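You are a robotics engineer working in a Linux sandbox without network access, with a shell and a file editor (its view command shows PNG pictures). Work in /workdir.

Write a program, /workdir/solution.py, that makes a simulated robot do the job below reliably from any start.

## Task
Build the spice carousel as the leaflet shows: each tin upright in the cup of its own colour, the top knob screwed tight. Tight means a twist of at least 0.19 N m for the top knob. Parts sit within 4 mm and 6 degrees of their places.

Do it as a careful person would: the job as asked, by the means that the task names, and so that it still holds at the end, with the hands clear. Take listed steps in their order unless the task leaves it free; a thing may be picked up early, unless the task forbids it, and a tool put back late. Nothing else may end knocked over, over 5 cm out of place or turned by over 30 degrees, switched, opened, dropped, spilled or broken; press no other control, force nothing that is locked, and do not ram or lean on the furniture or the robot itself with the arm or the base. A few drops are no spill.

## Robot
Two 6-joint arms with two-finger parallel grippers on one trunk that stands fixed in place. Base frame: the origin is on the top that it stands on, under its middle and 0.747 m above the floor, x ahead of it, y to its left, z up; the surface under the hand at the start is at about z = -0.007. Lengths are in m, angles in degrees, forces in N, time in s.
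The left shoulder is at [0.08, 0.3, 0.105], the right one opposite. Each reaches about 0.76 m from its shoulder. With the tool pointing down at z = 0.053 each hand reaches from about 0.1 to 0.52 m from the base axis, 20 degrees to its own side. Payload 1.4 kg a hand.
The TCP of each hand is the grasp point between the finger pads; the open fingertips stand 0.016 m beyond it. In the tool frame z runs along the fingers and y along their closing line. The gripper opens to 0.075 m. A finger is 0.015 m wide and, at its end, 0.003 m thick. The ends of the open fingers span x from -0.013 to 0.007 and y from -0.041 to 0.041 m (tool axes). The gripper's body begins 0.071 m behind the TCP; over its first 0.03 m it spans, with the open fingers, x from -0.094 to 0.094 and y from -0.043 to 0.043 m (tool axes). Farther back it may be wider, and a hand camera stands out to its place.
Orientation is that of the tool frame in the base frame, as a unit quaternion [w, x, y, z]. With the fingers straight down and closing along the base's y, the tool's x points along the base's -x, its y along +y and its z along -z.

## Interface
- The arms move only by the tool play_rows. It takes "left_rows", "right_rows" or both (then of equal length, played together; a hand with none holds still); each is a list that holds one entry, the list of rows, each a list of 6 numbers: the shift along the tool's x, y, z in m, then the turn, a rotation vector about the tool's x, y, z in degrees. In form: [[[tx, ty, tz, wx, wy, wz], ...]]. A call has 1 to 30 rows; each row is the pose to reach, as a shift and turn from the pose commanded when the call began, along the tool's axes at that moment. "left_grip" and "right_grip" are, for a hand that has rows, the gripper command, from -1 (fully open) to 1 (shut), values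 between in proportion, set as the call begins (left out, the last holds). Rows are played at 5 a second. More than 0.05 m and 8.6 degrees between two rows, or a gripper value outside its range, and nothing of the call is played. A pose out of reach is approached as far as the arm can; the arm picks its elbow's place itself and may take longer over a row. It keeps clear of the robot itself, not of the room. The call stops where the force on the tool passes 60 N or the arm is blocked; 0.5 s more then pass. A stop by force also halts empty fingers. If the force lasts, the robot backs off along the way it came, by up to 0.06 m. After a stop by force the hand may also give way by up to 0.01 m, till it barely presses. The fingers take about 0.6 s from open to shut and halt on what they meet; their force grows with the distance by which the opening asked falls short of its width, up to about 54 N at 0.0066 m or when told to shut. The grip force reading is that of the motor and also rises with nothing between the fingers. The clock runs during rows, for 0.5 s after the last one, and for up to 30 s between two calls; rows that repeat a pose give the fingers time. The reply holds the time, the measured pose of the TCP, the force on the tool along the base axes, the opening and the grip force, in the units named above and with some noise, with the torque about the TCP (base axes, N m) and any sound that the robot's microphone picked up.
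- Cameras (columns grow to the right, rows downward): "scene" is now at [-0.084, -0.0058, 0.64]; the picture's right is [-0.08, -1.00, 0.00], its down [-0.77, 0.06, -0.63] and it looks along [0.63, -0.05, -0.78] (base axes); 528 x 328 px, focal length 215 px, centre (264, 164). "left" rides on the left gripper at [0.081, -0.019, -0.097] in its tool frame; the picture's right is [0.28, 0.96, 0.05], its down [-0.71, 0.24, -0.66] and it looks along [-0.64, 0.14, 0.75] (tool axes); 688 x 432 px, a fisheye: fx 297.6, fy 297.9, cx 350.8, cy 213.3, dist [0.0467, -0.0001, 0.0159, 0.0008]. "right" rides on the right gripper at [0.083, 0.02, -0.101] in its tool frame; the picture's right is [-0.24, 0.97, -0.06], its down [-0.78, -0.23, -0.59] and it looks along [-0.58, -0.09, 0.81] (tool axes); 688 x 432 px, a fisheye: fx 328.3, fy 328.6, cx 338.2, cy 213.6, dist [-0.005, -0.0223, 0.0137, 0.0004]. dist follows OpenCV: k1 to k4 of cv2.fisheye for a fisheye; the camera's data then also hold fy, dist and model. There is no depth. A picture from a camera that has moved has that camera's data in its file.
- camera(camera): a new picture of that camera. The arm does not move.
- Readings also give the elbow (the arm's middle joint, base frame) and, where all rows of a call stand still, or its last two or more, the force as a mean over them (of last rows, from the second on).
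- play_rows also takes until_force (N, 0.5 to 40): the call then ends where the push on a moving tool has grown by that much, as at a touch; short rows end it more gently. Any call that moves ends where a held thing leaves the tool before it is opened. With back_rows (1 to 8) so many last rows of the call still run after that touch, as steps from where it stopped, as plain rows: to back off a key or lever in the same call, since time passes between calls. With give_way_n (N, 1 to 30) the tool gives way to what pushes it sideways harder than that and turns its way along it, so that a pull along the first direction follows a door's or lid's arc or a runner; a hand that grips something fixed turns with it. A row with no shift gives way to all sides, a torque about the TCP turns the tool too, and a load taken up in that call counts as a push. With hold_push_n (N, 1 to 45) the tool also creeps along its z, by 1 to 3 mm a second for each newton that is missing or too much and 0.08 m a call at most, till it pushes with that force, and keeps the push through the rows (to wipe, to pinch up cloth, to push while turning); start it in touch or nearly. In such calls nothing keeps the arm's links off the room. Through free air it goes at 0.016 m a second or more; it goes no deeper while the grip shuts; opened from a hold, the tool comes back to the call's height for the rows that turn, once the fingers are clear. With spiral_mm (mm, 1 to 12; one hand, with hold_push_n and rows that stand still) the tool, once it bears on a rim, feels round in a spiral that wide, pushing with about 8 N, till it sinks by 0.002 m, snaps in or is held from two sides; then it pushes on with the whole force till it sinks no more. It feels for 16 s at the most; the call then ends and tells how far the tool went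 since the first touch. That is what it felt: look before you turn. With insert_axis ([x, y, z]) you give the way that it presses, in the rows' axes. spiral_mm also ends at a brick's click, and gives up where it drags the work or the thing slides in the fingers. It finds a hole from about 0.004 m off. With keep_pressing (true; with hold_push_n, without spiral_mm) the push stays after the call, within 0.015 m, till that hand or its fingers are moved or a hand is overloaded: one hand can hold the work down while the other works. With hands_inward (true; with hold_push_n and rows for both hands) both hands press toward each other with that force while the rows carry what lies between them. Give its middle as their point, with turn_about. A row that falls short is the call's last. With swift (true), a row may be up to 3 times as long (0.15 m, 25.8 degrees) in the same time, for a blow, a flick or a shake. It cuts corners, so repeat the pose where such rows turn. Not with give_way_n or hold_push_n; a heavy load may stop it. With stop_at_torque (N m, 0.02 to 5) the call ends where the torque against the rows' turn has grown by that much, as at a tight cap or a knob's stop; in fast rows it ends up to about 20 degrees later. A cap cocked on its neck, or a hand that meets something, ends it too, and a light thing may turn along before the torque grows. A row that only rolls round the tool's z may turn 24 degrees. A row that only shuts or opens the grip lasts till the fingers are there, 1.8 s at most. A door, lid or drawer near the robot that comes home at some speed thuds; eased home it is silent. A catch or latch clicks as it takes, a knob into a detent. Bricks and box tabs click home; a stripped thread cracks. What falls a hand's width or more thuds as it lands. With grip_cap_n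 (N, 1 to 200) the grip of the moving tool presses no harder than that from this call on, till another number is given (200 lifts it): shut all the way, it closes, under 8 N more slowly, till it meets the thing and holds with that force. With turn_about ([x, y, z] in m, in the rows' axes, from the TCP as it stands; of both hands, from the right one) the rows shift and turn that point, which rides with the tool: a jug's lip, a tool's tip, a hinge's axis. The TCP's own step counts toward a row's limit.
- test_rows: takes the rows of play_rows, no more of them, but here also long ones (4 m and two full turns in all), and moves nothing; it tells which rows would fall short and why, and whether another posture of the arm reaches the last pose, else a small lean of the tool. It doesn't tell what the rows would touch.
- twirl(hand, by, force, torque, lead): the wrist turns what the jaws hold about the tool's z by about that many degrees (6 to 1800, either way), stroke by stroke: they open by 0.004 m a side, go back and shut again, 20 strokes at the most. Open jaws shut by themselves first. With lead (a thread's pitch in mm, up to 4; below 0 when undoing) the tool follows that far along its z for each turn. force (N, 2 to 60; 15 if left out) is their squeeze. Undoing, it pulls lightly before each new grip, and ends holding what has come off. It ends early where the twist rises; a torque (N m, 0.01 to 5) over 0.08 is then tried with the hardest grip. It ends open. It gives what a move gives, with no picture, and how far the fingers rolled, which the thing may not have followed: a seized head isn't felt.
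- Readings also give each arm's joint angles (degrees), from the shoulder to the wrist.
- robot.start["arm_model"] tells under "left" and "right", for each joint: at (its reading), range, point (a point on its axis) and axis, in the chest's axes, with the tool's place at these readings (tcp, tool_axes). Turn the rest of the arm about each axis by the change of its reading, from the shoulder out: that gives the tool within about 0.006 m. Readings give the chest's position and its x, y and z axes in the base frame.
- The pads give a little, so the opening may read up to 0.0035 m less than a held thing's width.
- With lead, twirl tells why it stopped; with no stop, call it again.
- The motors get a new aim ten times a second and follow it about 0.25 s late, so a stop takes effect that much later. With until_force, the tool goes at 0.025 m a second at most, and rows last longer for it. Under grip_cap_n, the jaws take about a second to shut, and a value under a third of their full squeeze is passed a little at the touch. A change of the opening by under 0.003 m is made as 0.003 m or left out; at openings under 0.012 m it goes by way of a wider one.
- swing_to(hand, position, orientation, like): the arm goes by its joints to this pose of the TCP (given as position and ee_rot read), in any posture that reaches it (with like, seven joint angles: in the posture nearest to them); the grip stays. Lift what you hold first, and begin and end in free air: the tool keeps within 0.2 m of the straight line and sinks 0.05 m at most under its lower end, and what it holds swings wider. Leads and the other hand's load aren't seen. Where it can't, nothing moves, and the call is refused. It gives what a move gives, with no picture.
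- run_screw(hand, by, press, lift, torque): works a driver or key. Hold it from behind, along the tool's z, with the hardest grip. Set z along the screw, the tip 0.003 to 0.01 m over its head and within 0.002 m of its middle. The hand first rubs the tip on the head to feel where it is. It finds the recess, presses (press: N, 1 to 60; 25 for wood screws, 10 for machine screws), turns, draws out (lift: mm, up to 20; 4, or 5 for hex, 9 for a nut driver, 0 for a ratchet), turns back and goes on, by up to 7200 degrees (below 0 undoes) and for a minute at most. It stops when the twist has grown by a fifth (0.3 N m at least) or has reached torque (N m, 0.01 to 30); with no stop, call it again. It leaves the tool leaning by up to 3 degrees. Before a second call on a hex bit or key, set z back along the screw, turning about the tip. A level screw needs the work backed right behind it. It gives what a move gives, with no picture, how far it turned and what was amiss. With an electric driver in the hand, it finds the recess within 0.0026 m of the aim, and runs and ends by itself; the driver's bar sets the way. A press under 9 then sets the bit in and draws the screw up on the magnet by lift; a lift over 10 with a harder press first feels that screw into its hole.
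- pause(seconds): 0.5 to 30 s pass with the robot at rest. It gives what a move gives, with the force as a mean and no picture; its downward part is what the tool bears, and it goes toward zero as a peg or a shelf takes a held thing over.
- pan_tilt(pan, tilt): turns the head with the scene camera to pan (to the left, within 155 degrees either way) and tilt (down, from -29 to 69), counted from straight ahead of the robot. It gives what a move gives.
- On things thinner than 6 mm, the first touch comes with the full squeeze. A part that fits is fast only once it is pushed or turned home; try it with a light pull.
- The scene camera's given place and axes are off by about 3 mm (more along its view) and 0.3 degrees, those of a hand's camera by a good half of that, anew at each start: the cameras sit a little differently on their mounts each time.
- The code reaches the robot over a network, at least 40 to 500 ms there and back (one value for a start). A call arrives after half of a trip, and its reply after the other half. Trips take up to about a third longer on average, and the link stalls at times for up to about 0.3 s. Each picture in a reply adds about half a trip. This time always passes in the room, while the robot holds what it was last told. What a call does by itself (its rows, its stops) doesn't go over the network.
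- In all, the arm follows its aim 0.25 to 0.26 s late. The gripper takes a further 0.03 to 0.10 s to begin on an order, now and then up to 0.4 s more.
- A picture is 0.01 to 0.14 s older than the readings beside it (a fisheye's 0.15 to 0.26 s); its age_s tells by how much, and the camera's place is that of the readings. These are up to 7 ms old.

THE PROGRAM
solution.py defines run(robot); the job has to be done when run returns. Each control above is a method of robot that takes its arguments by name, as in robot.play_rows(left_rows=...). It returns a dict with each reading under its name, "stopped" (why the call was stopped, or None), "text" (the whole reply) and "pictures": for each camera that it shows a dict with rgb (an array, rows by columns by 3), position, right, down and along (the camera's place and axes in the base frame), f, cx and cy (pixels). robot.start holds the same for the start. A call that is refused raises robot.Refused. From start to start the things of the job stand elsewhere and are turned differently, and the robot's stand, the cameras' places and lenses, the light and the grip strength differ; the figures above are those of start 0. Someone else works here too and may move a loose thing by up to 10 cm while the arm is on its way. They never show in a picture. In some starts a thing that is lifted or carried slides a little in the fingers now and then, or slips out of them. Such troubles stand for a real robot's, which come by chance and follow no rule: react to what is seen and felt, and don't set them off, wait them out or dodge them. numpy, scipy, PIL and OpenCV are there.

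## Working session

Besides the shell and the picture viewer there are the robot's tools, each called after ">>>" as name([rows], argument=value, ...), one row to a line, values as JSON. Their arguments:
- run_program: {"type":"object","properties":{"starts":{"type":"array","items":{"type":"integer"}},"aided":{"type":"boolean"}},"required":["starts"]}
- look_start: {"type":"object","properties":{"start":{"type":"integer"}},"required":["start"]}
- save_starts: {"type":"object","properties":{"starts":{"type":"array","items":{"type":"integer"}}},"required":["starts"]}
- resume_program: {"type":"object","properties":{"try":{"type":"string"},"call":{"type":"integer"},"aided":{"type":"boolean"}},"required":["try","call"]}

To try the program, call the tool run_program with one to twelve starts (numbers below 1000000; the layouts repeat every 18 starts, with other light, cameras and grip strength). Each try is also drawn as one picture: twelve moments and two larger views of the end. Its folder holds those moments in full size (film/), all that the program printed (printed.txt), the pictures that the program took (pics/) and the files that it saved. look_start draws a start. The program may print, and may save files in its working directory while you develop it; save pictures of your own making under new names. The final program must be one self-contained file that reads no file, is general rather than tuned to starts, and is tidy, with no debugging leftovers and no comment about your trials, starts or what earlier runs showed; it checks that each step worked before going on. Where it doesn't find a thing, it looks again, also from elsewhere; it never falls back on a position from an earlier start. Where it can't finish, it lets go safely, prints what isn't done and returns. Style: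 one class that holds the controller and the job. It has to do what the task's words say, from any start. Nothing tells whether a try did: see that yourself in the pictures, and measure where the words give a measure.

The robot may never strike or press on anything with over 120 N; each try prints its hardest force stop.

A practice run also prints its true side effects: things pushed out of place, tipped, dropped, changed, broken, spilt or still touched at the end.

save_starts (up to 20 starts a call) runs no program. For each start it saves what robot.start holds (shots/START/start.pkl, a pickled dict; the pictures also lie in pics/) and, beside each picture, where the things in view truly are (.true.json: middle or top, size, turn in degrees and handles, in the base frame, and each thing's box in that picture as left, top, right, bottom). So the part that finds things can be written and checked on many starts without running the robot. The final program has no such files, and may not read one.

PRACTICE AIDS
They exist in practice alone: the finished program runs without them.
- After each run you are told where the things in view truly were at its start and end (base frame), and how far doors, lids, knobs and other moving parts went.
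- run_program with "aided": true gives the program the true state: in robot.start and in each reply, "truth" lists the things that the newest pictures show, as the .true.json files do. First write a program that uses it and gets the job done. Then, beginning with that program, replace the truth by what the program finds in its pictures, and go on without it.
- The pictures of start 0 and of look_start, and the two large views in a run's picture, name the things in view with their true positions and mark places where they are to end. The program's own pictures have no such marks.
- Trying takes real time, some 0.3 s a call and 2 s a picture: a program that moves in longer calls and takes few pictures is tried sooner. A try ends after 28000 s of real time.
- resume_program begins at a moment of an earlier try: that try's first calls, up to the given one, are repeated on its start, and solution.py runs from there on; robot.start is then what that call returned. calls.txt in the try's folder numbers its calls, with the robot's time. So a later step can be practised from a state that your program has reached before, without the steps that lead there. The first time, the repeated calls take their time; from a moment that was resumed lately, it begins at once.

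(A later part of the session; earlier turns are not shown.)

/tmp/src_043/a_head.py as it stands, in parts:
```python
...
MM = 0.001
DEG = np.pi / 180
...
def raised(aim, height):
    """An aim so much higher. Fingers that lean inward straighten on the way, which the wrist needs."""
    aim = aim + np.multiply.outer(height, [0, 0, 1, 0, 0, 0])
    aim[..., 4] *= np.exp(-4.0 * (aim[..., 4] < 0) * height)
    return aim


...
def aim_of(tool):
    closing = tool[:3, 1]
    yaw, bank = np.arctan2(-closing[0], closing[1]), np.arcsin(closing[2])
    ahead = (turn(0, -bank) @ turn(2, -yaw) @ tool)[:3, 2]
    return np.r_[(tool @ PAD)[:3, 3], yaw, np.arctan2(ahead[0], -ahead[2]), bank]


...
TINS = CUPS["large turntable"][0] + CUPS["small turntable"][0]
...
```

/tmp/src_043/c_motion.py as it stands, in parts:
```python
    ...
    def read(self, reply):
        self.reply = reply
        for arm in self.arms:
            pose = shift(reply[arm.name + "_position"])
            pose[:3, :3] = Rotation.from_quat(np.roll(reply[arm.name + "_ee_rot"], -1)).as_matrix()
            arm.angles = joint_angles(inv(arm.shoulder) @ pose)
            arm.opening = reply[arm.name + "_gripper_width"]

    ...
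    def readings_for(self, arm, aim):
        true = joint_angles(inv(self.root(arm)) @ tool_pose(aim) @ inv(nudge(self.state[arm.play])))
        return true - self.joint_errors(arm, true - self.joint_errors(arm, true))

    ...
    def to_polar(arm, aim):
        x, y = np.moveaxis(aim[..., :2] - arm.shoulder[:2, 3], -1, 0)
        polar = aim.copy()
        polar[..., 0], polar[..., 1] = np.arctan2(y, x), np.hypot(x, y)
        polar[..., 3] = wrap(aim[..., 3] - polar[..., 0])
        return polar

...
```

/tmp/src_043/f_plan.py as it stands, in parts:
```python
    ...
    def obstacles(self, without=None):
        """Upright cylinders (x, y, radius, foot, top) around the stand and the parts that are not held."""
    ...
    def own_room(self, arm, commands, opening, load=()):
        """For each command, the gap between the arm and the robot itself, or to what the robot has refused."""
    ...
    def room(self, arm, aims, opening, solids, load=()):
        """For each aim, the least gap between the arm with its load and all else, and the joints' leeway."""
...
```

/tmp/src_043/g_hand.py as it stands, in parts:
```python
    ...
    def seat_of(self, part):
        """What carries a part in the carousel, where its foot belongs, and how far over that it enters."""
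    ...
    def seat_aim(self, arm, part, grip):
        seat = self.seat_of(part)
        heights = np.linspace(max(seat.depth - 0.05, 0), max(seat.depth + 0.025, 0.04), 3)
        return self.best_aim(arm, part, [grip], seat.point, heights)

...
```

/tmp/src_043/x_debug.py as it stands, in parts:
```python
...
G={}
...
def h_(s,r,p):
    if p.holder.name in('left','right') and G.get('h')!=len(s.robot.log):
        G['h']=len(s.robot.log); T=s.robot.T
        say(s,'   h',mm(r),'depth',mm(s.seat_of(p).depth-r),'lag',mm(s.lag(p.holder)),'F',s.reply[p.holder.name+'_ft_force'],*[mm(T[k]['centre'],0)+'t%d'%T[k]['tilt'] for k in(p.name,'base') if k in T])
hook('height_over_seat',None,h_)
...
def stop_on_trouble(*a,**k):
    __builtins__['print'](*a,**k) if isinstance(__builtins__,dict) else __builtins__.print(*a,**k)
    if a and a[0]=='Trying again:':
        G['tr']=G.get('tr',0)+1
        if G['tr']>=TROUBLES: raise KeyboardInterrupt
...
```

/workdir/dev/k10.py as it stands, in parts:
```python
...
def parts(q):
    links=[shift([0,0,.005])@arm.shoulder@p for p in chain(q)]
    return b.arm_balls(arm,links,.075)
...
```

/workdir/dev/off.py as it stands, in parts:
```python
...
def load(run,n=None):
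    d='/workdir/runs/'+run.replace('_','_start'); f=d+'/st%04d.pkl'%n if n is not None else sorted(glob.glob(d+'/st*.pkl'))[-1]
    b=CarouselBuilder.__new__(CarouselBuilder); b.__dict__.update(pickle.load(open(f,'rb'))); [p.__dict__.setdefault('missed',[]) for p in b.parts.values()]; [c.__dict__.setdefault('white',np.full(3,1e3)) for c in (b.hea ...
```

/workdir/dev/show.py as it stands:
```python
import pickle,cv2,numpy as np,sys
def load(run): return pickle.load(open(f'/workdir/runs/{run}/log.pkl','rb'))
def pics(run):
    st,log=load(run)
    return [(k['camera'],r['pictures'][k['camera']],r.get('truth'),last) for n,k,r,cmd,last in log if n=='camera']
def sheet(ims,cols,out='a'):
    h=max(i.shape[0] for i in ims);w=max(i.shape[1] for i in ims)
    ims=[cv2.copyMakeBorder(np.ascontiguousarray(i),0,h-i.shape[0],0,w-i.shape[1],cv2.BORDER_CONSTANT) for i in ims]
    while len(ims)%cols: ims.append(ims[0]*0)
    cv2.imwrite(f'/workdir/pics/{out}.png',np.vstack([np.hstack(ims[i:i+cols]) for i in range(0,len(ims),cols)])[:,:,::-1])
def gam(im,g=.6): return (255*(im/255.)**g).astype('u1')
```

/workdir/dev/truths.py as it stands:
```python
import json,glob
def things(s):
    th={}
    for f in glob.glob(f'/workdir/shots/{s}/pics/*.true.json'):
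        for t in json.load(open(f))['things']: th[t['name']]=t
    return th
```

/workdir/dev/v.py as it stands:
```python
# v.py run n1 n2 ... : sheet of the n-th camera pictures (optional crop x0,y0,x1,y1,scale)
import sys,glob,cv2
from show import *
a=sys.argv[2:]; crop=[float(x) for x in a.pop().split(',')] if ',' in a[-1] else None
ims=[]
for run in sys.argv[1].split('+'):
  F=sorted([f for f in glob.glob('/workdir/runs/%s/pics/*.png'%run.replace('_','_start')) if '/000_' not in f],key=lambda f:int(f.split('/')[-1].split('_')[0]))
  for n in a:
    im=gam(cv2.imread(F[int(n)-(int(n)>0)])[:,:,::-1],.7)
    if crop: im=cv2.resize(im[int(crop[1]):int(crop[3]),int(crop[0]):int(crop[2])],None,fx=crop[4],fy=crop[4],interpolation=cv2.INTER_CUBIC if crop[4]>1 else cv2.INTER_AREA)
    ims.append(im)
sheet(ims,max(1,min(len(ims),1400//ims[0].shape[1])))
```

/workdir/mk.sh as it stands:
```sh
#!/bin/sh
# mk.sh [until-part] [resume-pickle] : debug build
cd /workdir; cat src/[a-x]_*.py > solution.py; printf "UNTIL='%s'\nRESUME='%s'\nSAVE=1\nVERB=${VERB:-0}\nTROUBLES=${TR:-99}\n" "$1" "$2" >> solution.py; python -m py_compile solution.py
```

View /workdir/pics/b.png

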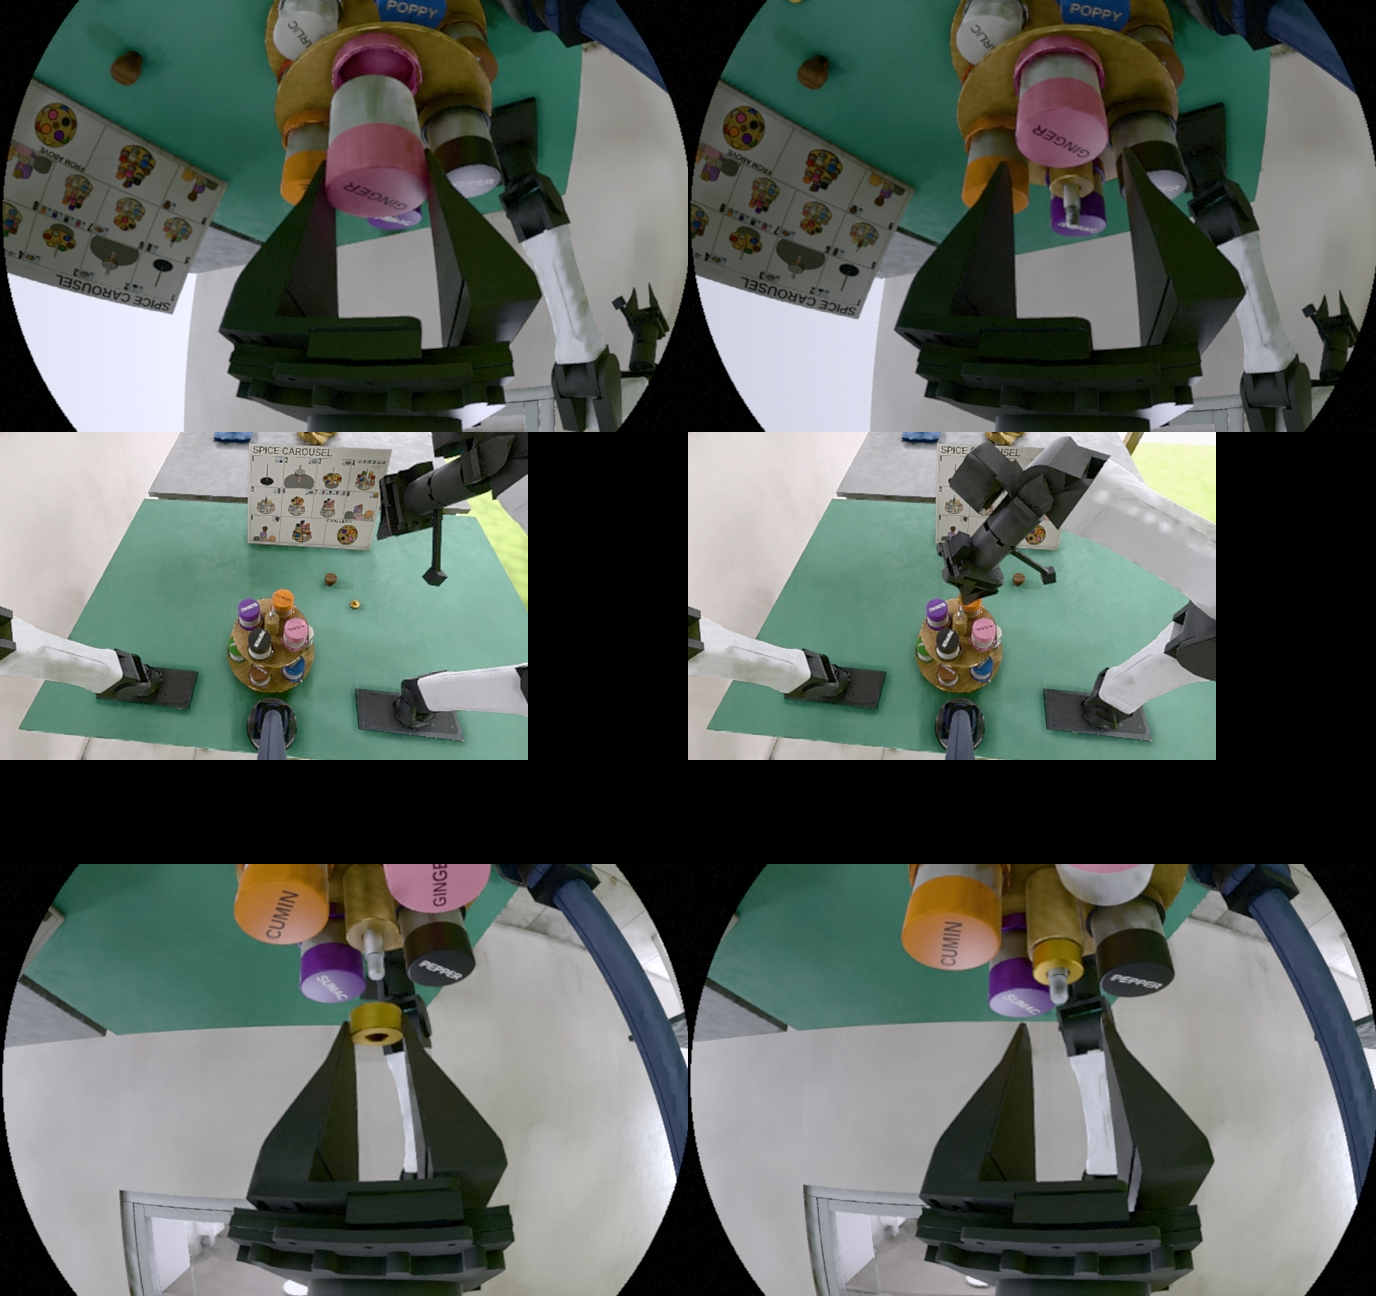

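View /workdir/pics/a.png

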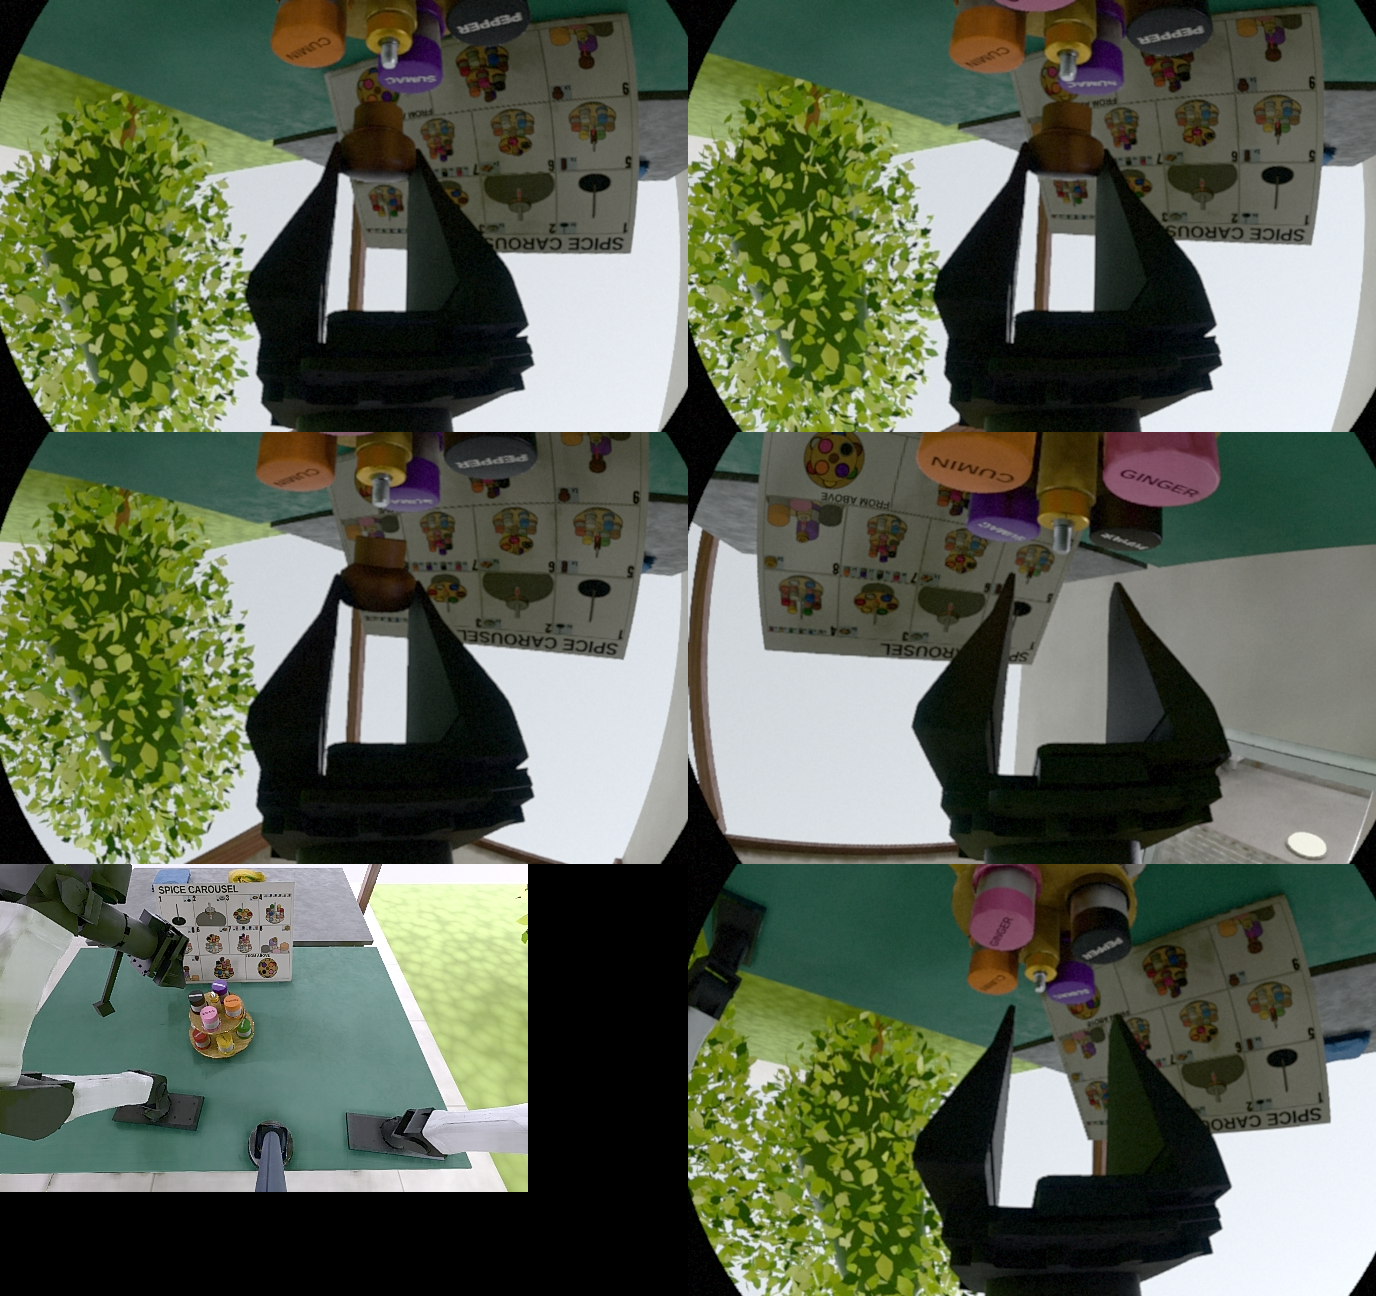

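```bash
cd /workdir; python - <<'E'
p='src/x_debug.py'; s=open(p).read()
s=s.replace("G['tr']=G.get('tr',0)+1","G['tr']=G.get('tr',0)+(1 if 'not all parts' not in str(a[1]) and 'on the post' not in str(a[1]) else 6)")
s=s.replace("for k in(p.name,'base') if k in T])","for k in(p.name,'base') if k in T],*['%s:t%d'%(k,T[k]['tilt']) for k in TINS if k in T and T[k]['tilt']>2 and k!=p.name])")
open(p,'w').write(s)
E
TR=11 sh mk.sh ""
```

```text
(no output)
```

>>> run_program(starts=[136,141,142], aided=true)

```text
start 136: the program ran to its end; ended at 1023 s after 414 calls; force stops 0; side effects: none; picture: runs/046_start136/film.png
truly, at the start (base frame, m): carousel base middle [0.17, 0.018, 0.096], turned -122.0 degrees; ball race middle [0.51, -0.114, -0.002], turned 57.0 degrees; paprika tin middle [0.525, -0.416, 0.02], turned -88.0 degrees; turmeric tin middle [0.275, -0.515, 0.02], turned 124.0 degrees; oregano tin middle [0.133, -0.186, 0.02], turned 110.0 degrees; cinnamon tin middle [0.373, -0.327, 0.02], turned -178.0 degrees; poppy tin middle [0.402, -0.454, 0.02], turned -10.0 degrees; garlic tin middle [0.085, -0.563, 0.02], turned 149.0 degrees; large turntable middle [0.248, 0.304, 0.01], turned 85.0 degrees; cumin tin middle [0.287, -0.292, 0.02], turned -170.0 degrees; pepper tin middle [0.51, -0.197, 0.02], turned 40.0 degrees; ginger tin middle [0.457, -0.267, 0.02], turned -135.0 degrees; small turntable middle [0.448, 0.014, 0.021], turned -95.0 degrees; spacer column middle [0.28, -0.178, 0.021], turned 15.0 degrees; brass collar middle [0.337, -0.206, -0.002], turned -147.0 degrees; top knob middle [0.41, -0.138, 0.009], turned 148.0 degrees
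truly, at the end (base frame, m): carousel base middle [0.17, 0.018, 0.096], turned -122.0 degrees; ball race middle [0.51, -0.114, -0.002], turned 57.0 degrees; paprika tin middle [0.525, -0.416, 0.02], turned -88.0 degrees; turmeric tin middle [0.275, -0.515, 0.02], turned 124.0 degrees; oregano tin middle [0.133, -0.186, 0.02], turned 110.0 degrees; cinnamon tin middle [0.373, -0.327, 0.02], turned -178.0 degrees; poppy tin middle [0.402, -0.454, 0.02], turned -10.0 degrees; large turntable middle [0.248, 0.304, 0.01], turned 85.0 degrees; cumin tin middle [0.287, -0.292, 0.02], turned -170.0 degrees; sumac tin middle [0.144, -0.387, 0.02], turned 22.0 degrees; pepper tin middle [0.51, -0.197, 0.02], turned 40.0 degrees; ginger tin middle [0.457, -0.267, 0.02], turned -135.0 degrees; small turntable middle [0.448, 0.014, 0.021], turned -95.0 degrees; spacer column middle [0.28, -0.178, 0.021], turned 15.0 degrees; brass collar middle [0.337, -0.206, -0.002], turned -147.0 degrees; top knob middle [0.41, -0.138, 0.009], turned 148.0 degrees

start 141: the program ran to its end; ended at 632 s after 295 calls; force stops 0; side effects: wj spice tin red is still touched; picture: runs/046_start141/film.png
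truly, at the start (base frame, m): carousel base middle [0.241, 0.351, 0.092], turned -81.0 degrees; ball race middle [0.411, 0.178, -0.002], turned -125.0 degrees; paprika tin middle [0.25, -0.078, 0.019], turned 21.0 degrees; turmeric tin middle [0.04, -0.131, 0.019], turned -62.0 degrees; oregano tin middle [0.394, -0.094, 0.019], turned -81.0 degrees; cinnamon tin middle [0.324, 0.028, 0.019], turned 60.0 degrees; poppy tin middle [0.208, 0.189, 0.019], turned 68.0 degrees; garlic tin middle [0.464, 0.044, 0.019], turned 141.0 degrees; large turntable middle [0.376, 0.57, 0.01], turned 163.0 degrees; cumin tin middle [0.456, -0.184, 0.019], turned 60.0 degrees; sumac tin middle [0.229, -0.305, 0.019], turned -10.0 degrees; pepper tin middle [0.241, 0.084, 0.019], turned 7.0 degrees; ginger tin middle [0.381, -0.162, 0.019], turned 152.0 degrees; small turntable middle [0.464, 0.31, 0.019], turned -112.0 degrees; spacer column middle [0.212, 0.024, 0.019], turned 120.0 degrees; brass collar middle [0.399, 0.099, -0.002], turned -178.0 degrees
truly, at the end (base frame, m): carousel base middle [0.239, 0.347, 0.092], turned -83.0 degrees; paprika tin middle [0.2, 0.022, 0.157], turned -66.0 degrees; turmeric tin middle [0.04, -0.131, 0.019], turned -62.0 degrees; oregano tin middle [0.394, -0.094, 0.019], turned -81.0 degrees; cinnamon tin middle [0.324, 0.028, 0.019], turned 60.0 degrees; poppy tin middle [0.208, 0.189, 0.019], turned 68.0 degrees; garlic tin middle [0.464, 0.044, 0.019], turned 141.0 degrees; large turntable middle [0.239, 0.347, 0.039], turned 158.0 degrees; cumin tin middle [0.456, -0.184, 0.019], turned 60.0 degrees; sumac tin middle [0.229, -0.305, 0.019], turned -10.0 degrees; pepper tin middle [0.241, 0.084, 0.019], turned 7.0 degrees; ginger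 tin middle [0.381, -0.162, 0.019], turned 152.0 degrees; small turntable middle [0.464, 0.31, 0.019], turned -112.0 degrees; spacer column middle [0.212, 0.024, 0.019], turned 120.0 degrees; brass collar middle [0.399, 0.099, -0.002], turned -178.0 degrees; top knob middle [0.316, 0.159, 0.009], turned 159.0 degrees

start 142: the program ran to its end; ended at 501 s after 207 calls; force stops 0; side effects: none; picture: runs/046_start142/film.png
truly, at the start (base frame, m): carousel base middle [0.312, 0.181, 0.088], turned -97.0 degrees; ball race middle [0.196, 0.317, -0.004], turned -86.0 degrees; paprika tin middle [0.462, 0.045, 0.017], turned -177.0 degrees; turmeric tin middle [0.126, 0.01, 0.017], turned 33.0 degrees; oregano tin middle [0.477, 0.274, 0.017], turned -173.0 degrees; cinnamon tin middle [0.241, -0.005, 0.017], turned -6.0 degrees; poppy tin middle [0.225, -0.218, 0.017], turned -123.0 degrees; garlic tin middle [0.276, -0.12, 0.017], turned 118.0 degrees; large turntable middle [0.156, 0.5, 0.008], turned -89.0 degrees; cumin tin middle [0.37, -0.285, 0.017], turned -139.0 degrees; sumac tin middle [0.323, -0.017, 0.017], turned -150.0 degrees; pepper tin middle [0.46, 0.139, 0.017], turned -78.0 degrees; ginger tin middle [0.155, 0.148, 0.017], turned 132.0 degrees; small turntable middle [0.376, 0.41, 0.017], turned -91.0 degrees; spacer column middle [0.207, 0.068, 0.017], turned 132.0 degrees; brass collar middle [0.479, -0.011, -0.004], turned 17.0 degrees
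truly, at the end (base frame, m): carousel base middle [0.306, 0.181, 0.088], turned -98.0 degrees; ball race middle [0.306, 0.181, 0.013], turned -21.0 degrees; paprika tin middle [0.462, 0.045, 0.017], turned -177.0 degrees; turmeric tin middle [0.126, 0.01, 0.017], turned 33.0 degrees; oregano tin middle [0.477, 0.274, 0.017], turned -173.0 degrees; cinnamon tin middle [0.241, -0.005, 0.017], turned -6.0 degrees; poppy tin middle [0.225, -0.218, 0.017], turned -123.0 degrees; garlic tin middle [0.276, -0.12, 0.017], turned 118.0 degrees; large turntable middle [0.154, 0.496, 0.008], turned -93.0 degrees; cumin tin middle [0.37, -0.285, 0.017], turned -139.0 degrees; sumac tin middle [0.323, -0.017, 0.017], turned -150.0 degrees; pepper tin middle [0.46, 0.139, 0.017], turned -78.0 degrees; ginger tin middle [0.145, 0.165, 0.017], turned 128.0 degrees; small turntable middle [0.376, 0.41, 0.017], turned -91.0 degrees; spacer column middle [0.207, 0.068, 0.017], turned 132.0 degrees; brass collar middle [0.479, -0.011, -0.004], turned 17.0 degrees
```

```bash
cd /workdir; grep -v -E "base E|    h |creep|wiggle" runs/046_start136/out.txt | cut -c1-110 | awk 'NR<60 || !/inspect/' | head -100; echo; grep -v -E "base E|    h |creep|wiggle" runs/046_start141/out.txt | tail -22 | cut -c1-110; echo;  grep -v -E "base E|    h |wiggle" runs/046_start142/out.txt | tail -n +18| cut -c1-130 | head -75
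```

```text
   4    7 STEP ball race size 1.000 cpu 0
  10   26   find scene unknown []
  12   29   together scene garlic False 0.21
  15   34  inspect right (383 -141 0)
  20   46   together right paprika True 0.79
  20   46  inspect right (418 -261 0)
  24   51  inspect right (286 -20 0)
  28   58  inspect left (232 -16 0)
  33   80   together scene garlic False 0.42
  35   82   together left paprika True 0.58
  35   82  inspect left (114 -56 0)
  39   88  inspect left (350 86 0)
  47  104 STEP ball race size 1.014 cpu 7
  47  104  confirm garlic E(-167.1 961.0 1.7)t0
  47  104  inspect left (-82 398 0)
  51  113  inspect left (-82 398 0)
  55  117  inspect right (-82 398 0)
  55  117  inspect right (-82 398 0)
  55  117   sure False
  55  117 STEP ball race size 1.014 cpu 8
  55  117  confirm sumac E(-1.3 1.1 1.7)t0
  55  117  inspect right (143 -386 0)
  55  117  inspect right (143 -386 0)
  55  117  inspect left (143 -386 0)
  55  117  inspect left (143 -386 0)
  55  117   sure False
  55  117 STEP ball race size 1.014 cpu 9
  55  117  confirm turmeric E(-1.7 2.2 1.7)t0
  55  117  inspect right (273 -513 0)
  58  129   find scene unknown ['garlic', 'sumac']
  60  133   find right unknown ['sumac']
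  60  133   sure True
  60  133 STEP ball race size 1.014 cpu 10
  60  133  confirm garlic E(-0.9 3.2 1.7)t0
  60  133  inspect right (84 -560 0)
  64  140  inspect right (84 -560 0)
  68  148   find right unknown []
  68  148   sure True
  68  148 STEP ball race size 1.013 cpu 12
  68  148  confirm sumac E(-0.6 0.9 1.8)t0
  68  148  inspect right (143 -386 0)
  68  148  inspect right (143 -386 0)
  68  148  inspect left (143 -386 0)
  68  148  inspect left (143 -386 0)
  68  148   sure False
  68  148 STEP ball race size 1.013 cpu 12
  71  155   find scene unknown ['sumac']
  76  162  inspect left (50 660 0)
  80  168  inspect left (50 460 0)
  84  175  inspect right (50 -340 0)
  84  175  inspect left (50 260 0)
  84  175  inspect left (50 60 0)
  89  188  inspect left (220 660 0)
  94  200  inspect right (50 -540 0)
  99  211  inspect right (50 -140 0)
 104  223  inspect right (220 -540 0)
 109  235  inspect left (220 460 0)
 114  249  inspect right (220 -340 0)
 120  266  inspect right (220 -140 0)
Trying again: not all parts can be found
 171  386 STEP ball race size 1.013 cpu 31
 173  388   find scene unknown []
 180  395 STEP ball race size 1.013 cpu 33
 180  395  confirm sumac E(-0.8 1.3 -4.0)t0
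 190  421   sure False
 190  421 STEP ball race size 1.013 cpu 34
 202  446 STEP ball race size 1.014 cpu 36
 202  446  confirm sumac E(1.1 -2.2 -3.9)t0
 211  464   sure False
 211  464 STEP ball race size 1.014 cpu 37
 218  478   together scene sumac False 0.40
 221  480 STEP ball race size 1.014 cpu 39
 221  480  confirm sumac E(14.8 -29.0 -3.8)t0
 229  496   sure False
 229  496 STEP ball race size 1.014 cpu 40
 233  505   find scene unknown ['sumac']
 274  624   find right unknown []
 278  635 STEP ball race size 1.013 cpu 70
 278  635  confirm sumac E(-1.2 1.0 1.4)t0
 278  635   sure False
 278  635 STEP ball race size 1.013 cpu 70
 280  637   find scene unknown ['sumac']
Trying again: there is no free way for the right hand
 309  721 STEP ball race size 1.013 cpu 97
Trying again: not all parts can be found
END real 889 sim 1022 cpu 170

 269  559   held w (0.1) lag (1.0 0.4 -6.8)
 269  559 STEP paprika size 0.959 cpu 56
 269  559  insert left paprika (156 329 75)(69 -0 0)
Trying again: there is no free way for the left hand
 270  568 STEP paprika size 0.959 cpu 61
 270  568  insert left paprika (156 329 75)(69 -0 0)
Trying again: there is no free way for the left hand
 271  579 STEP paprika size 0.959 cpu 68
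 271  579  insert left paprika (158 332 75)(-57 -0 0)
Trying again: there is no free way for the left hand
 272  584 STEP paprika size 0.959 cpu 72
 272  584  set_down left paprika
 276  593   spot paprik 0.70 #66 E(-7.1 -1.7 5.0)t0 (-1 -0 42)(-0 -2 0)
 282  601   spot paprik 0.78 #67 E(-7.1 -0.9 5.7)t0 
 283  603 STEP paprika size 0.960 cpu 73
 283  603  pick left paprika (140 -71 43)(-61 12 0)
 288  610   spot paprik 0.68 #69 E(-7.1 -1.3 5.7)t0 
 294  620   held w (0.4) lag (-0.4 0.5 -6.9)
 294  620 STEP paprika size 0.960 cpu 74
 294  620  insert left paprika (158 329 75)(70 12 0)
Trying again: there is no free way for the left hand
END real 709 sim 632 cpu 82

  55  137  inspect left (305 178 103)
  59  144 STEP ball race size 0.939 cpu 9
  59  144  pick left ball race (190 314 13)(-60 32 0)
  64  153   spot ball r 0.89 #25 E(-5.8 -3.2 3.4)t0 
  72  166   held w (-0.8) lag (1.3 0.2 -2.3)
  72  166 STEP ball race size 0.939 cpu 10
  72  166  insert left ball race (305 179 30)(-30 32 -0)
  76  174   spot ball r 0.89 #28 E(-6.6 -2.2 2.6)t1 (-1 -1 13)(-0 32 -0)
  80  181   creep 4 lag (-0.4 0.3 -0.4) TRUE(0.0 0.0)t0
  89  210   lean (304 178 154)(-30 55 -0) (0.0)
 119  268   together left base False 0.41
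 119  268   spot base 0.41 #29 E(-5.9 -2.6 3.9)t0 
 119  268   together left base True 0.43
 119  268   together left ball race False -1.00
 119  268   spot ball r -1.00 #29 E(-5.8 -3.0 -93.7)t3 off(0.0 0.0 -0.0)0.0
 119  268   together left ball race False -1.00
 120  271 STEP ball race size 0.940 cpu 12
 120  271  review ball race
 120  271  inspect left (305 178 17)
 124  278   spot ball r 0.43 #31 E(-6.5 -2.5 5.0)t3 off(0.7 0.2 98.2)3.3
 124  278  inspect left (305 178 115)
 128  286   spot ball r 0.77 #33 E(-6.9 -2.5 4.8)t3 off(0.4 0.2 97.9)3.1
 128  286  pick left ball race (304 179 128)(-30 44 0)
 133  293   spot ball r 0.91 #35 E(-6.8 -2.5 4.8)t3 off(0.5 0.1 97.9)3.3
 138  301   held w (-2.5) lag (-0.8 -0.7 0.6)
 138  301 STEP ball race size 0.940 cpu 14
 142  309   lean (304 179 128)(-20 55 0) (0.0)
 177  443   spot ball r 0.57 #37 E(-7.0 -2.8 4.4)t0 off(-0.6 0.2 -1.3)1.5
 179  450 STEP large turntable size 0.941 cpu 16
 179  450  pick left large turntable (151 494 25)(120 46 0)
 182  457   together scene ginger True 0.89
 182  457   glance: moved; unknown []
Trying again: something has been moved
 182  457 STEP large turntable size 0.941 cpu 17
 182  457  pick left large turntable (151 494 25)(120 46 0)
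 187  464   together left large turntable True 0.77
 187  464   spot large  0.77 #40 E(-7.8 -9.6 5.1)t0 
!! STOP stopped in row 7 (left hand): the held thing left the tool; the commanded pose is now the measured one
Trying again: stopped in row 7 (left hand): the held thing left the tool; the commanded pose is now the measured one
 194  476 STEP large turntable size 0.941 cpu 17
 194  476  forget large turntable (148 489 65)
Trying again: the large turntable is not in the hand
 195  477 STEP large turntable size 0.941 cpu 17
 198  484   find scene unknown ['large turntable']
 203  492  inspect left (148 489 0)
Traceback (most recent call last):
  File "solution.py", line 1884, in run
    s.build()
    ~~~~~~~^^
  File "solution.py", line 1792, in build
    self.attempt(self.step)
    ~~~~~~~~~~~~^^^^^^^^^^^
  File "solution.py", line 1776, in attempt
    action()
    ~~~~~~^^
  File "solution.py", line 1839, in g
    r=f(s,*a,**k)
  File "solution.py", line 1756, in step
    self.survey()
    ~~~~~~~~~~~^^
  File "solution.py", line 1645, in survey
    self.look_round(point, 0.3, lambda: part.pose is not None)
    ~~~~~~~~~~~~~~~^^^^^^^^^^^^^^^^^^^^^^^^^^^^^^^^^^^^^^^^^^^
  File "solution.py", line 1618, in look_round
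    self.inspect(arm, point, distance, side)
    ~~~~~~~~~~~~^^^^^^^^^^^^^^^^^^^^^^^^^^^^
  File "solution.py", line 1839, in g
    r=f(s,*a,**k)
  File "solution.py", line 1608, in inspect
    view = self.look(arm)
  File "solution.py", line 1036, in look
    self.doubt(self.parts[name], spread(0.1, 0, 0.2, 0.7) * self.parts[name].done)
    ~~~~~~~~~~^^^^^^^^^^^^^^^^^^^^^^^^^^^^^^^^^^^^^^^^^^^^^^^^^^^^^^^^^^^^^^^^^^^^
  File "solution.py", line 641, in doubt
    if self.lying(part):
```

```bash
cd /workdir; export OMP_NUM_THREADS=1; cat > dev/t9.py <<'E'
from off import *
b=load('046_141',294); a=b.left; p=b.parts['paprika']
U=np.array([DEG,MM,MM,DEG,DEG,DEG])
grip=aim_of(inv(p.pose)); aim,e=b.seat_aim(a,p,grip); top=raised(aim,b.seat_of(p).depth+0.025)
print(b.to_polar(a,a.aim)/U,b.to_polar(a,top)/U,e)
sol=b.obstacles(); ld=[p]
for h in np.arange(0,0.2,0.02):
    x=raised(top,h); g,l=b.room(a,x[None],a.opening,sol,ld); print(round(h,2),g,b.own_room(a,b.readings_for(a,x[None]),a.opening,ld),b.own_room(a,b.readings_for(a,x[None]),a.opening),l/DEG,b.readings_for(a,x)/DEG)
t=time.time(); b.room(a,np.tile(top,(50,1)),a.opening,sol,ld); print(time.time()-t)
t=time.time(); b.room(a,np.tile(top,(10,1)),a.opening,sol,ld); print(time.time()-t)
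t=time.time(); b.room(a,np.tile(top,(1,1)),a.opening,sol,ld); print(time.time()-t)
E
python dev/t9.py; cat dev/mock.py; cat dev/mock2.py
```

```text
[-77.857 379.829 113.     17.334  12.      0.   ] [ 16.598 102.513 111.499  53.571  11.716   0.001] 0.8790058959012906
0.0 [0.014] [0.025] [0.025] [8.676] [ 20.015 -37.457  39.84   79.324  11.034 -48.566]
0.02 [0.016] [0.03] [0.032] [4.718] [ 19.967 -36.311  34.7    83.282  11.04  -48.615]
0.04 [0.02] [0.029] [0.039] [0.833] [ 19.919 -34.906  29.371  87.167  11.046 -48.663]
0.06 [-1.] [0.034] [0.051] [-3.02] [ 19.871 -33.257  23.826  91.02   11.051 -48.711]
0.08 [-1.] [0.043] [0.064] [-6.883] [ 19.823 -31.371  18.032  94.883  11.057 -48.759]
0.1 [-1.] [0.055] [0.075] [-10.797] [ 19.776 -29.242  11.941  98.797  11.063 -48.807]
0.12 [-1.] [0.068] [0.082] [-14.809] [ 19.728 -26.854   5.489 102.809  11.068 -48.854]
0.14 [-1.] [0.073] [0.091] [-18.977] [ 19.681 -24.176  -1.413 106.977  11.074 -48.902]
0.16 [-1.] [0.08] [0.083] [-23.378] [ 19.635 -21.151  -8.901 111.378  11.079 -48.949]
0.18 [-1.] [0.073] [0.073] [-28.131] [ 19.588 -17.684 -17.191 116.131  11.084 -48.996]
0.016374826431274414
0.004061222076416016
0.0011920928955078125
from off import *
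from truths import things
import io,contextlib,traceback
class Fake:
    Refused=KeyError
    def __init__(s,n):
        s.start=pickle.load(open(f'/workdir/shots/{n}/start.pkl','rb')); s.r=dict(s.start,stopped=None,text=''); s.t=0; s.n=0; s.turned=0
    def swing_to(s,**k): return s.r
    def pan_tilt(s,**k): return s.r
    def play_rows(s,**k):
        h='left' if 'left_rows' in k else 'right'; rows=np.array(k[h+'_rows'][0]); assert len(rows)<=30,len(rows); rows[:,3:]*=DEG
        P=nudge(np.vstack([np.zeros(6),rows])); d=step_of(inv(P[:-1])@P[1:])
        assert norm(d[:,:3],axis=1).max()<.05 and norm(d[:,3:],axis=1).max()<8.6*DEG,(norm(d[:,:3],axis=1).max(),norm(d[:,3:],axis=1).max()/DEG)
        T=shift(s.r[h+'_position']); T[:3,:3]=Rotation.from_quat(np.roll(s.r[h+'_ee_rot'],-1)).as_matrix(); T=T@P[-1]
        s.r[h+'_position']=T[:3,3]; s.r[h+'_ee_rot']=np.roll(Rotation.from_matrix(T[:3,:3]).as_quat(),1); s.t+=.2*len(rows)+.8; s.n+=1
        if h+'_grip' in k: s.r[h+'_gripper_width']=(1-k[h+'_grip'])*.0375 if k[h+'_grip']<1 else s.w
        s.r['stopped']=None
        if 'stop_at_torque' in k:
            s.turned+=1
            if s.turned>19: s.r['stopped']='torque'
        s.r[h+'_torque']=[0,0,.5 if s.turned>19 and h+'_grip' not in k and s.r[h+'_gripper_width']<=s.w+1e-6 else 0]
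        return s.r
class M(CarouselBuilder):
    def glance(s,*a): return True
    def look(s,a):
        a.aligned=True; p=s.parts['knob']
        if p.holder is s.base: p.pose[2,3]=max(p.pose[2,3]-.0007,.1925*s.size)
        return SimpleNamespace(match=dict.fromkeys(s.parts,1),missing=[])
    def find(s,*a): pass
    def picture(s,*a): pass
    def name_tins(s,*a): pass
    def step(s):
        try: super().step()
        except RuntimeError: print('@',s.due().name,[f.name for f in traceback.extract_tb(sys.exc_info()[2])][2:],[(s.to_polar(a,a.aim)/[DEG,MM,MM,DEG,DEG,DEG]).round().tolist() for a in s.arms if not a.parked],s.goal); raise
    def route(s,a,aim): s.goal=(s.to_polar(a,aim)/[DEG,MM,MM,DEG,DEG,DEG]).round(); return super().route(a,aim)
    def slide(s,a,aim,*x,**k): s.goal=(s.to_polar(a,aim)/[DEG,MM,MM,DEG,DEG,DEG]).round(); return super().slide(a,aim,*x,**k)
    def pick(s,a,p,aim): s.robot.w=s.width_of(p); s.o.append('E'*int(p.by_ends)+'%s%s%.0f'%(p.name[:3],a.name[0].upper(),aim[4]/DEG)); super().pick(a,p,aim)
    def set_down(s,a,p): s.o[-1]+='*'; super().set_down(a,p)
    def lean_back(s,a,p): r=super().lean_back(a,p); s.o[-1]+='>%.0f:%.0f'%(a.aim[4]/DEG,r*1000); return r
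def make(n,seed,move):
    rg=np.random.default_rng(seed*100+n); R=Fake(n); b=M(R); b.o=[]; T={short(k):v for k,v in things(n).items()}
    b.state[0]=T['large turntable']['size'][0]/.208
    xs,ys=b.MAP; c=T['base']['centre']
    f=max(t['centre'][0]+t['size'][0]/2 for k,t in T.items() if -.0<t['centre'][1]<.4 and k!='leaflet')+.025
    b.front=np.where((ys>0)&(ys<.42),max(f,.54),.72); b.table=(xs[:,None]<b.front)&(ys>-.45)&(ys<.8)&(xs[:,None]>-.08); b.votes=b.table*2.-1
    def free(p,at):
        O=b.obstacles(p); return (norm(O[:,:2]-at[:2],axis=1)-O[:,2]).min()>SHAPES[p.kind].radius+(.03 if p.name=='knob' else .01) and b.on_table(at[None],int(SHAPES[p.kind].radius*100)+2)[0]
    for k,p in b.parts.items():
        if k in T: p.pose=shift([*T[k]['centre'][:2],0])@turn(2,rg.uniform(0,7))
    for p in b.parts.values(): p.sure=True
    p=[p for p in b.parts.values() if p.pose is None][0]
    while p.pose is None:
        at=np.array([rg.uniform(.0,.56),rg.uniform(-.35,.3),0])
        if free(p,at): p.pose=shift(at)
    for i in range(50*move):
        at=b.place_of(b.base)+ring(36)[rg.integers(36)]*rg.uniform(.04,.1)
        if free(b.base,at): b.base.pose=shift(at); break
    return b
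if __name__=='__main__':
  seed,move=int(sys.argv[1]),int(sys.argv[2])
  for n in map(int,sys.argv[3:]) if sys.argv[3:] else range(18):
    b=make(n,seed,move); t=time.time(); f=io.StringIO()
    with contextlib.redirect_stdout(f):
        try: b.build()
        except Exception: print(traceback.format_exc()[-120:])
    o=[x for x in b.o if len(sys.argv)>3 or '*' in x or ':' in x and not x.endswith(':0') or x[3]=='R' and x[:3] in 'bal lar spa sma col kno']
    print(n,(b.place_of(b.base)[:2]*100).round(),'%.0fs'%(time.time()-t),'sim %.0f'%b.robot.t,b.robot.n,*o,list(dict.fromkeys(f.getvalue().replace('Trying again: ','').replace('The carousel is built.','').strip().split('\n'))),flush=True)
from mock import *
class M2(M):
    def forget(s,p):
        F=s.frame_of(p); mid=s.place_of(p,SHAPES[p.kind].height/2); st=stances(SHAPES[p.kind],s.size)
        if p.holder is not None: p.pose=shift(mid*[1,1,0])@turn(2,np.arctan2(*F[1::-1,2]))@st[2]; p.holder=None; s.o[-1]+='_'
import mock; mock.M=M2
seed=int(sys.argv[1])
for n in range(18):
    b=make(n,seed,0); rg=np.random.default_rng(n+50*seed); name=['turmeric','pepper','spacer','knob','paprika','ginger'][rg.integers(6)]; p=b.parts[name]
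    for k in ORDER[:ORDER.index(name)]:
        q=b.parts[k]; s=b.seat_of(q); q.holder=s.holder; q.pose=inv(b.frame_of(s.holder))@shift(s.point); q.done=True
    O=b.obstacles(p); at0=b.place_of(p)
    while True:
        at=at0+rg.normal(0,.08,3)*[1,1,0]
        if (norm(O[:,:2]-at[:2],axis=1)-O[:,2]).min()>.035 and b.on_table(at[None],4)[0]: break
    k=1 if rg.random()<.2 else rg.integers(2,32)
    p.pose=shift(at)@stances(SHAPES[p.kind],b.size)[k]; f=io.StringIO(); t=time.time()
    with contextlib.redirect_stdout(f):
        b.rise()
        for a in b.arms: a.aligned=True; a.post_seen_at=b.place_of(b.base)
        for _ in range(14):
            if b.due() is p: b.attempt(b.step)
    print(n,(at[:2]*100).round(),k,p.done,'%.0fs'%(time.time()-t),*b.o,b.setbacks,[x for x in dict.fromkeys(f.getvalue().replace('Trying again: ','').strip().split('\n')) if x[:1]=='@' and 'fetch\']' not in x or x[:2]=='no'][:2],flush=True)
```

```bash
cd /workdir; for r in runs/042_start1{05,06,07,08,09,11,14} runs/039_start*; do echo "== $r $(grep 'STEP knob' $r/out.txt | tail -1 | cut -c1-40)"; grep -A14 "insert .* knob" $r/out.txt | grep -E "spot|creep|    h " | cut -c1-150 | head -9; done
```

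```text
== runs/042_start105 -0.03 0.03 0.02 0.04 0.02 -0.01 0.06 0.0
 602 1106   spot knob 0.71 #135 E(3.5 0.2 1.3)t0 (-2 -0 24)(0 38 1)
 607 1111   creep 5 lag (-0.1 -0.0 -0.6) TRUE(-1.0 -1.0)t0
 608 1113    h (6.7) depth (4.9) lag (0.4 0.5 4.0) F [-0.6, -1.2, 1.5] (239 352 204)t0 (239 352 92)t0
 609 1119    h (6.2) depth (5.5) lag (0.9 1.0 3.5) F [0.2, -1.1, 2.4] (239 352 204)t0 (239 352 92)t0
 611 1122    h (3.0) depth (8.7) lag (1.7 0.6 2.3) F [-1.0, 0.9, 0.8] (239 352 204)t0 (239 352 92)t0
== runs/042_start106 0.0 -0.03 0.04 0.0 0.03 0.0 0.04 0.0 0.1
 606 1132   spot knob 0.47 #131 E(-3.7 -0.5 2.3)t0 (0 -0 25)(0 42 2)
 610 1138   creep 4 lag (0.2 0.3 -0.4) TRUE(1.0 1.0)t4
 611 1140    h (11.5) depth (-0.2) lag (-0.1 -0.0 9.2) F [-0.2, 0.7, 2.5] (310 184 202)t5 (309 184 88)t0
 612 1146    h (11.5) depth (-0.1) lag (1.1 -0.0 9.1) F [-1.5, 0.8, 2.3] (311 184 202)t5 (309 184 88)t0
 614 1147   spot knob 0.60 #132 E(-3.5 -1.6 1.5)t4 (0 -0 25)(-0 42 1)
 622 1157   creep 8 lag (0.8 -0.0 1.4) TRUE(3.0 -1.0)t3
 623 1159    h (11.5) depth (-0.1) lag (-1.0 0.7 9.1) F [-0.9, 0.0, 2.9] (311 183 202)t4 (309 184 88)t0
 624 1165    h (11.4) depth (-0.0) lag (0.0 0.6 9.0) F [-2.3, 0.7, 3.4] (311 183 202)t4 (309 184 88)t0
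 626 1167   spot knob 0.59 #133 E(-3.7 -1.0 1.6)t3 (-0 -0 25)(0 41 1)
== runs/042_start107 -0.03 0.02 0.02 0.01 0.01 0.03 0.01 0.01
 687 1271   spot knob 0.52 #155 E(0.0 -2.1 1.2)t0 (-1 -0 24)(-0 38 1)
 690 1275   creep 3 lag (0.1 -0.2 0.1) TRUE(0.0 1.0)t1
 691 1277    h (8.9) depth (3.2) lag (-0.2 -1.1 5.7) F [0.7, 0.0, 3.1] (174 121 215)t0 (174 121 97)t0
 692 1283    h (8.8) depth (3.4) lag (0.1 -1.0 5.6) F [-1.0, 0.5, 3.8] (174 121 215)t0 (174 121 97)t0
 694 1286    h (8.7) depth (3.4) lag (-0.6 -1.2 7.6) F [1.3, -0.8, 1.7] (174 120 215)t0 (174 120 97)t0
 921 1729   spot knob 0.59 #187 E(-1.8 -1.1 1.1)t0 off(0.7 0.1 -1.0)3.6
== runs/042_start108 0.0 0.02 0.04 0.0 0.01 0.05 0.02 0.01 0.
 695 1364   spot knob 0.72 #154 E(2.7 -2.4 -1.1)t0 (-2 -0 23)(-0 46 1)
 699 1370   creep 4 lag (-0.5 0.2 -0.2) TRUE(-4.0 1.0)t2
 700 1372    h (11.5) depth (0.3) lag (-0.2 -0.0 8.7) F [-1.2, 0.3, 2.8] (381 195 213)t4 (384 194 95)t0
 701 1378    h (9.0) depth (2.8) lag (2.7 0.1 6.1) F [0.3, 0.7, 0.6] (384 194 211)t0 (384 194 95)t0
 703 1382    h (5.2) depth (6.7) lag (1.3 -1.0 4.3) F [0.0, -0.6, 0.8] (384 194 211)t0 (384 194 95)t0
 881 1785   spot knob 0.52 #180 E(1.2 -1.1 -1.3)t0 off(0.7 0.8 -0.3)2.9
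== runs/042_start109 0.08 0.0 0.03 0.02 0.04 0.02 0.04 0.03 0
 782 1675   spot knob 0.61 #177 E(0.8 0.5 0.5)t0 (-2 -0 24)(-0 35 1)
 785 1681   creep 3 lag (0.0 -0.4 -0.5) TRUE(-2.0 1.0)t2
 786 1683    h (8.5) depth (4.0) lag (1.4 -0.5 4.9) F [0.4, 0.2, 2.3] (284 168 218)t0 (284 168 97)t0
 787 1689    h (8.4) depth (4.1) lag (1.4 -0.5 4.8) F [-0.9, 0.7, 2.3] (284 168 218)t0 (284 168 97)t0
 789 1694    h (3.5) depth (9.0) lag (1.6 -0.7 2.0) F [-0.6, 0.1, 0.4] (284 168 218)t0 (284 168 97)t0
1003 2171   spot knob 0.68 #206 E(0.6 0.7 0.7)t0 off(0.2 0.2 -0.4)4.0
1007 2177   spot knob 0.71 #208 E(0.2 1.0 0.3)t0 off(0.2 0.1 -0.8)2.9
== runs/042_start111 0.03 0.02 0.0 0.04 -0.04 0.01 0.0 0.06 0
 631 1546   spot knob 0.67 #124 E(3.9 -1.2 -0.7)t0 (-4 0 22)(0 40 -0)
 638 1557   creep 7 lag (0.2 -0.0 0.1) TRUE(-2.0 1.0)t3
 639 1559    h (7.2) depth (4.1) lag (0.9 -0.5 4.8) F [0.3, 0.4, 1.2] (223 173 203)t5 (224 173 93)t0
 640 1565    h (7.0) depth (4.3) lag (1.2 -0.1 4.6) F [-1.6, 0.1, 2.5] (223 173 203)t5 (224 173 93)t0
 642 1570    h (4.2) depth (7.2) lag (3.8 0.8 3.8) F [-0.6, 0.0, 1.2] (224 173 202)t0 (224 173 93)t0
 807 1925   spot knob 0.72 #149 E(2.6 -0.6 0.5)t0 off(0.4 -0.0 0.4)0.9
== runs/042_start114 0.04 0.0 0.04 0.04 -0.02 -0.02 0.02 0.0 
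 656 1396   spot knob 0.66 #145 E(-0.7 -0.3 0.9)t0 (-1 -0 21)(0 37 -0)
 660 1403   creep 4 lag (0.3 -0.5 -0.2) TRUE(0.0 0.0)t1
 661 1405    h (8.1) depth (3.6) lag (-0.4 -0.5 5.4) F [-0.1, 0.0, 3.2] (289 186 213)t0 (289 186 99)t0
 662 1411    h (8.0) depth (3.8) lag (-0.3 -0.5 5.2) F [-1.0, -0.7, 2.9] (289 186 213)t0 (289 186 99)t0
 664 1416    h (5.0) depth (6.7) lag (-0.2 -0.5 4.3) F [-0.5, 0.7, 0.5] (289 186 213)t0 (289 186 99)t0
 839 1823   spot knob 0.81 #170 E(-0.8 -0.5 0.5)t0 off(0.0 0.2 -0.0)2.0
== runs/039_start108 
== runs/039_start110 
== runs/039_start114 
== runs/039_start115 
== runs/039_start116 
== runs/039_start117 
== runs/039_start118 
== runs/039_start119 
== runs/039_start120 
== runs/039_start121 
== runs/039_start122 
== runs/039_start123 
```

```bash
cd /workdir/dev; python v.py 045_142 119 120 121 290,10,470,200,2.5; for r in 044_start134 045_start13{5,6,7,8,9} 045_start14{0,3} 038_start10{4,5,7,9} 038_start11{1,2,3}; do echo -n "$r: "; awk '{d=$2-p; p=$2; if ($4=="play_rows" && d>6.1 && d<7.2) printf "%d ",$1} END{print " of",NR}' ../runs/$r/calls.txt; done
```

```text
044_start134: 29 30 52 72 164 182 185 288 342 515 541 587  of 791
045_start135: 29 30 63 173 174 175 320 351 352 378 577 627 668 669 761  of 952
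045_start136: 29 58 59 60 142 152 222 310 350 385  of 846
045_start137: 29 30 52 238 298 509 585 627 637 688 689 777 790 796 828 852 858 870  of 979
045_start138: 29 52 141 142 321 379 380 381 459 460 639 640 641 642  of 863
045_start139: 29 48 223  of 752
045_start140: 29 30 52 53 54 355 708  of 797
045_start143: 29 85 162 163 168 169 259 365 367 368 665 666 914 915 919 920  of 920
038_start104: 29 30 112 223 224 372 822 823  of 823
038_start105: 29 251 286 466 708  of 721
038_start107: 29 120 211 259 622 623 624 625 635 694 700 712 736 742  of 869
038_start109: 29 30 73 75 83 85 86 88 89 91 92 94 95 96 154 337 350 359 425 427 429 435 540 639 668  of 877
038_start111: 29 30 88 89 94 95 174 176 275 385 386 407 409 448 451 527 550 611 622 625 627 633 636 641  of 858
038_start112: 29 30 169 244 245 447 448 518 519 737 775 805 812  of 855
038_start113: 29 30 170 224 252 260 319 412 413 487 532 645 665 671 677 689 695 702 708 715 728 747 815 816  of 816
```

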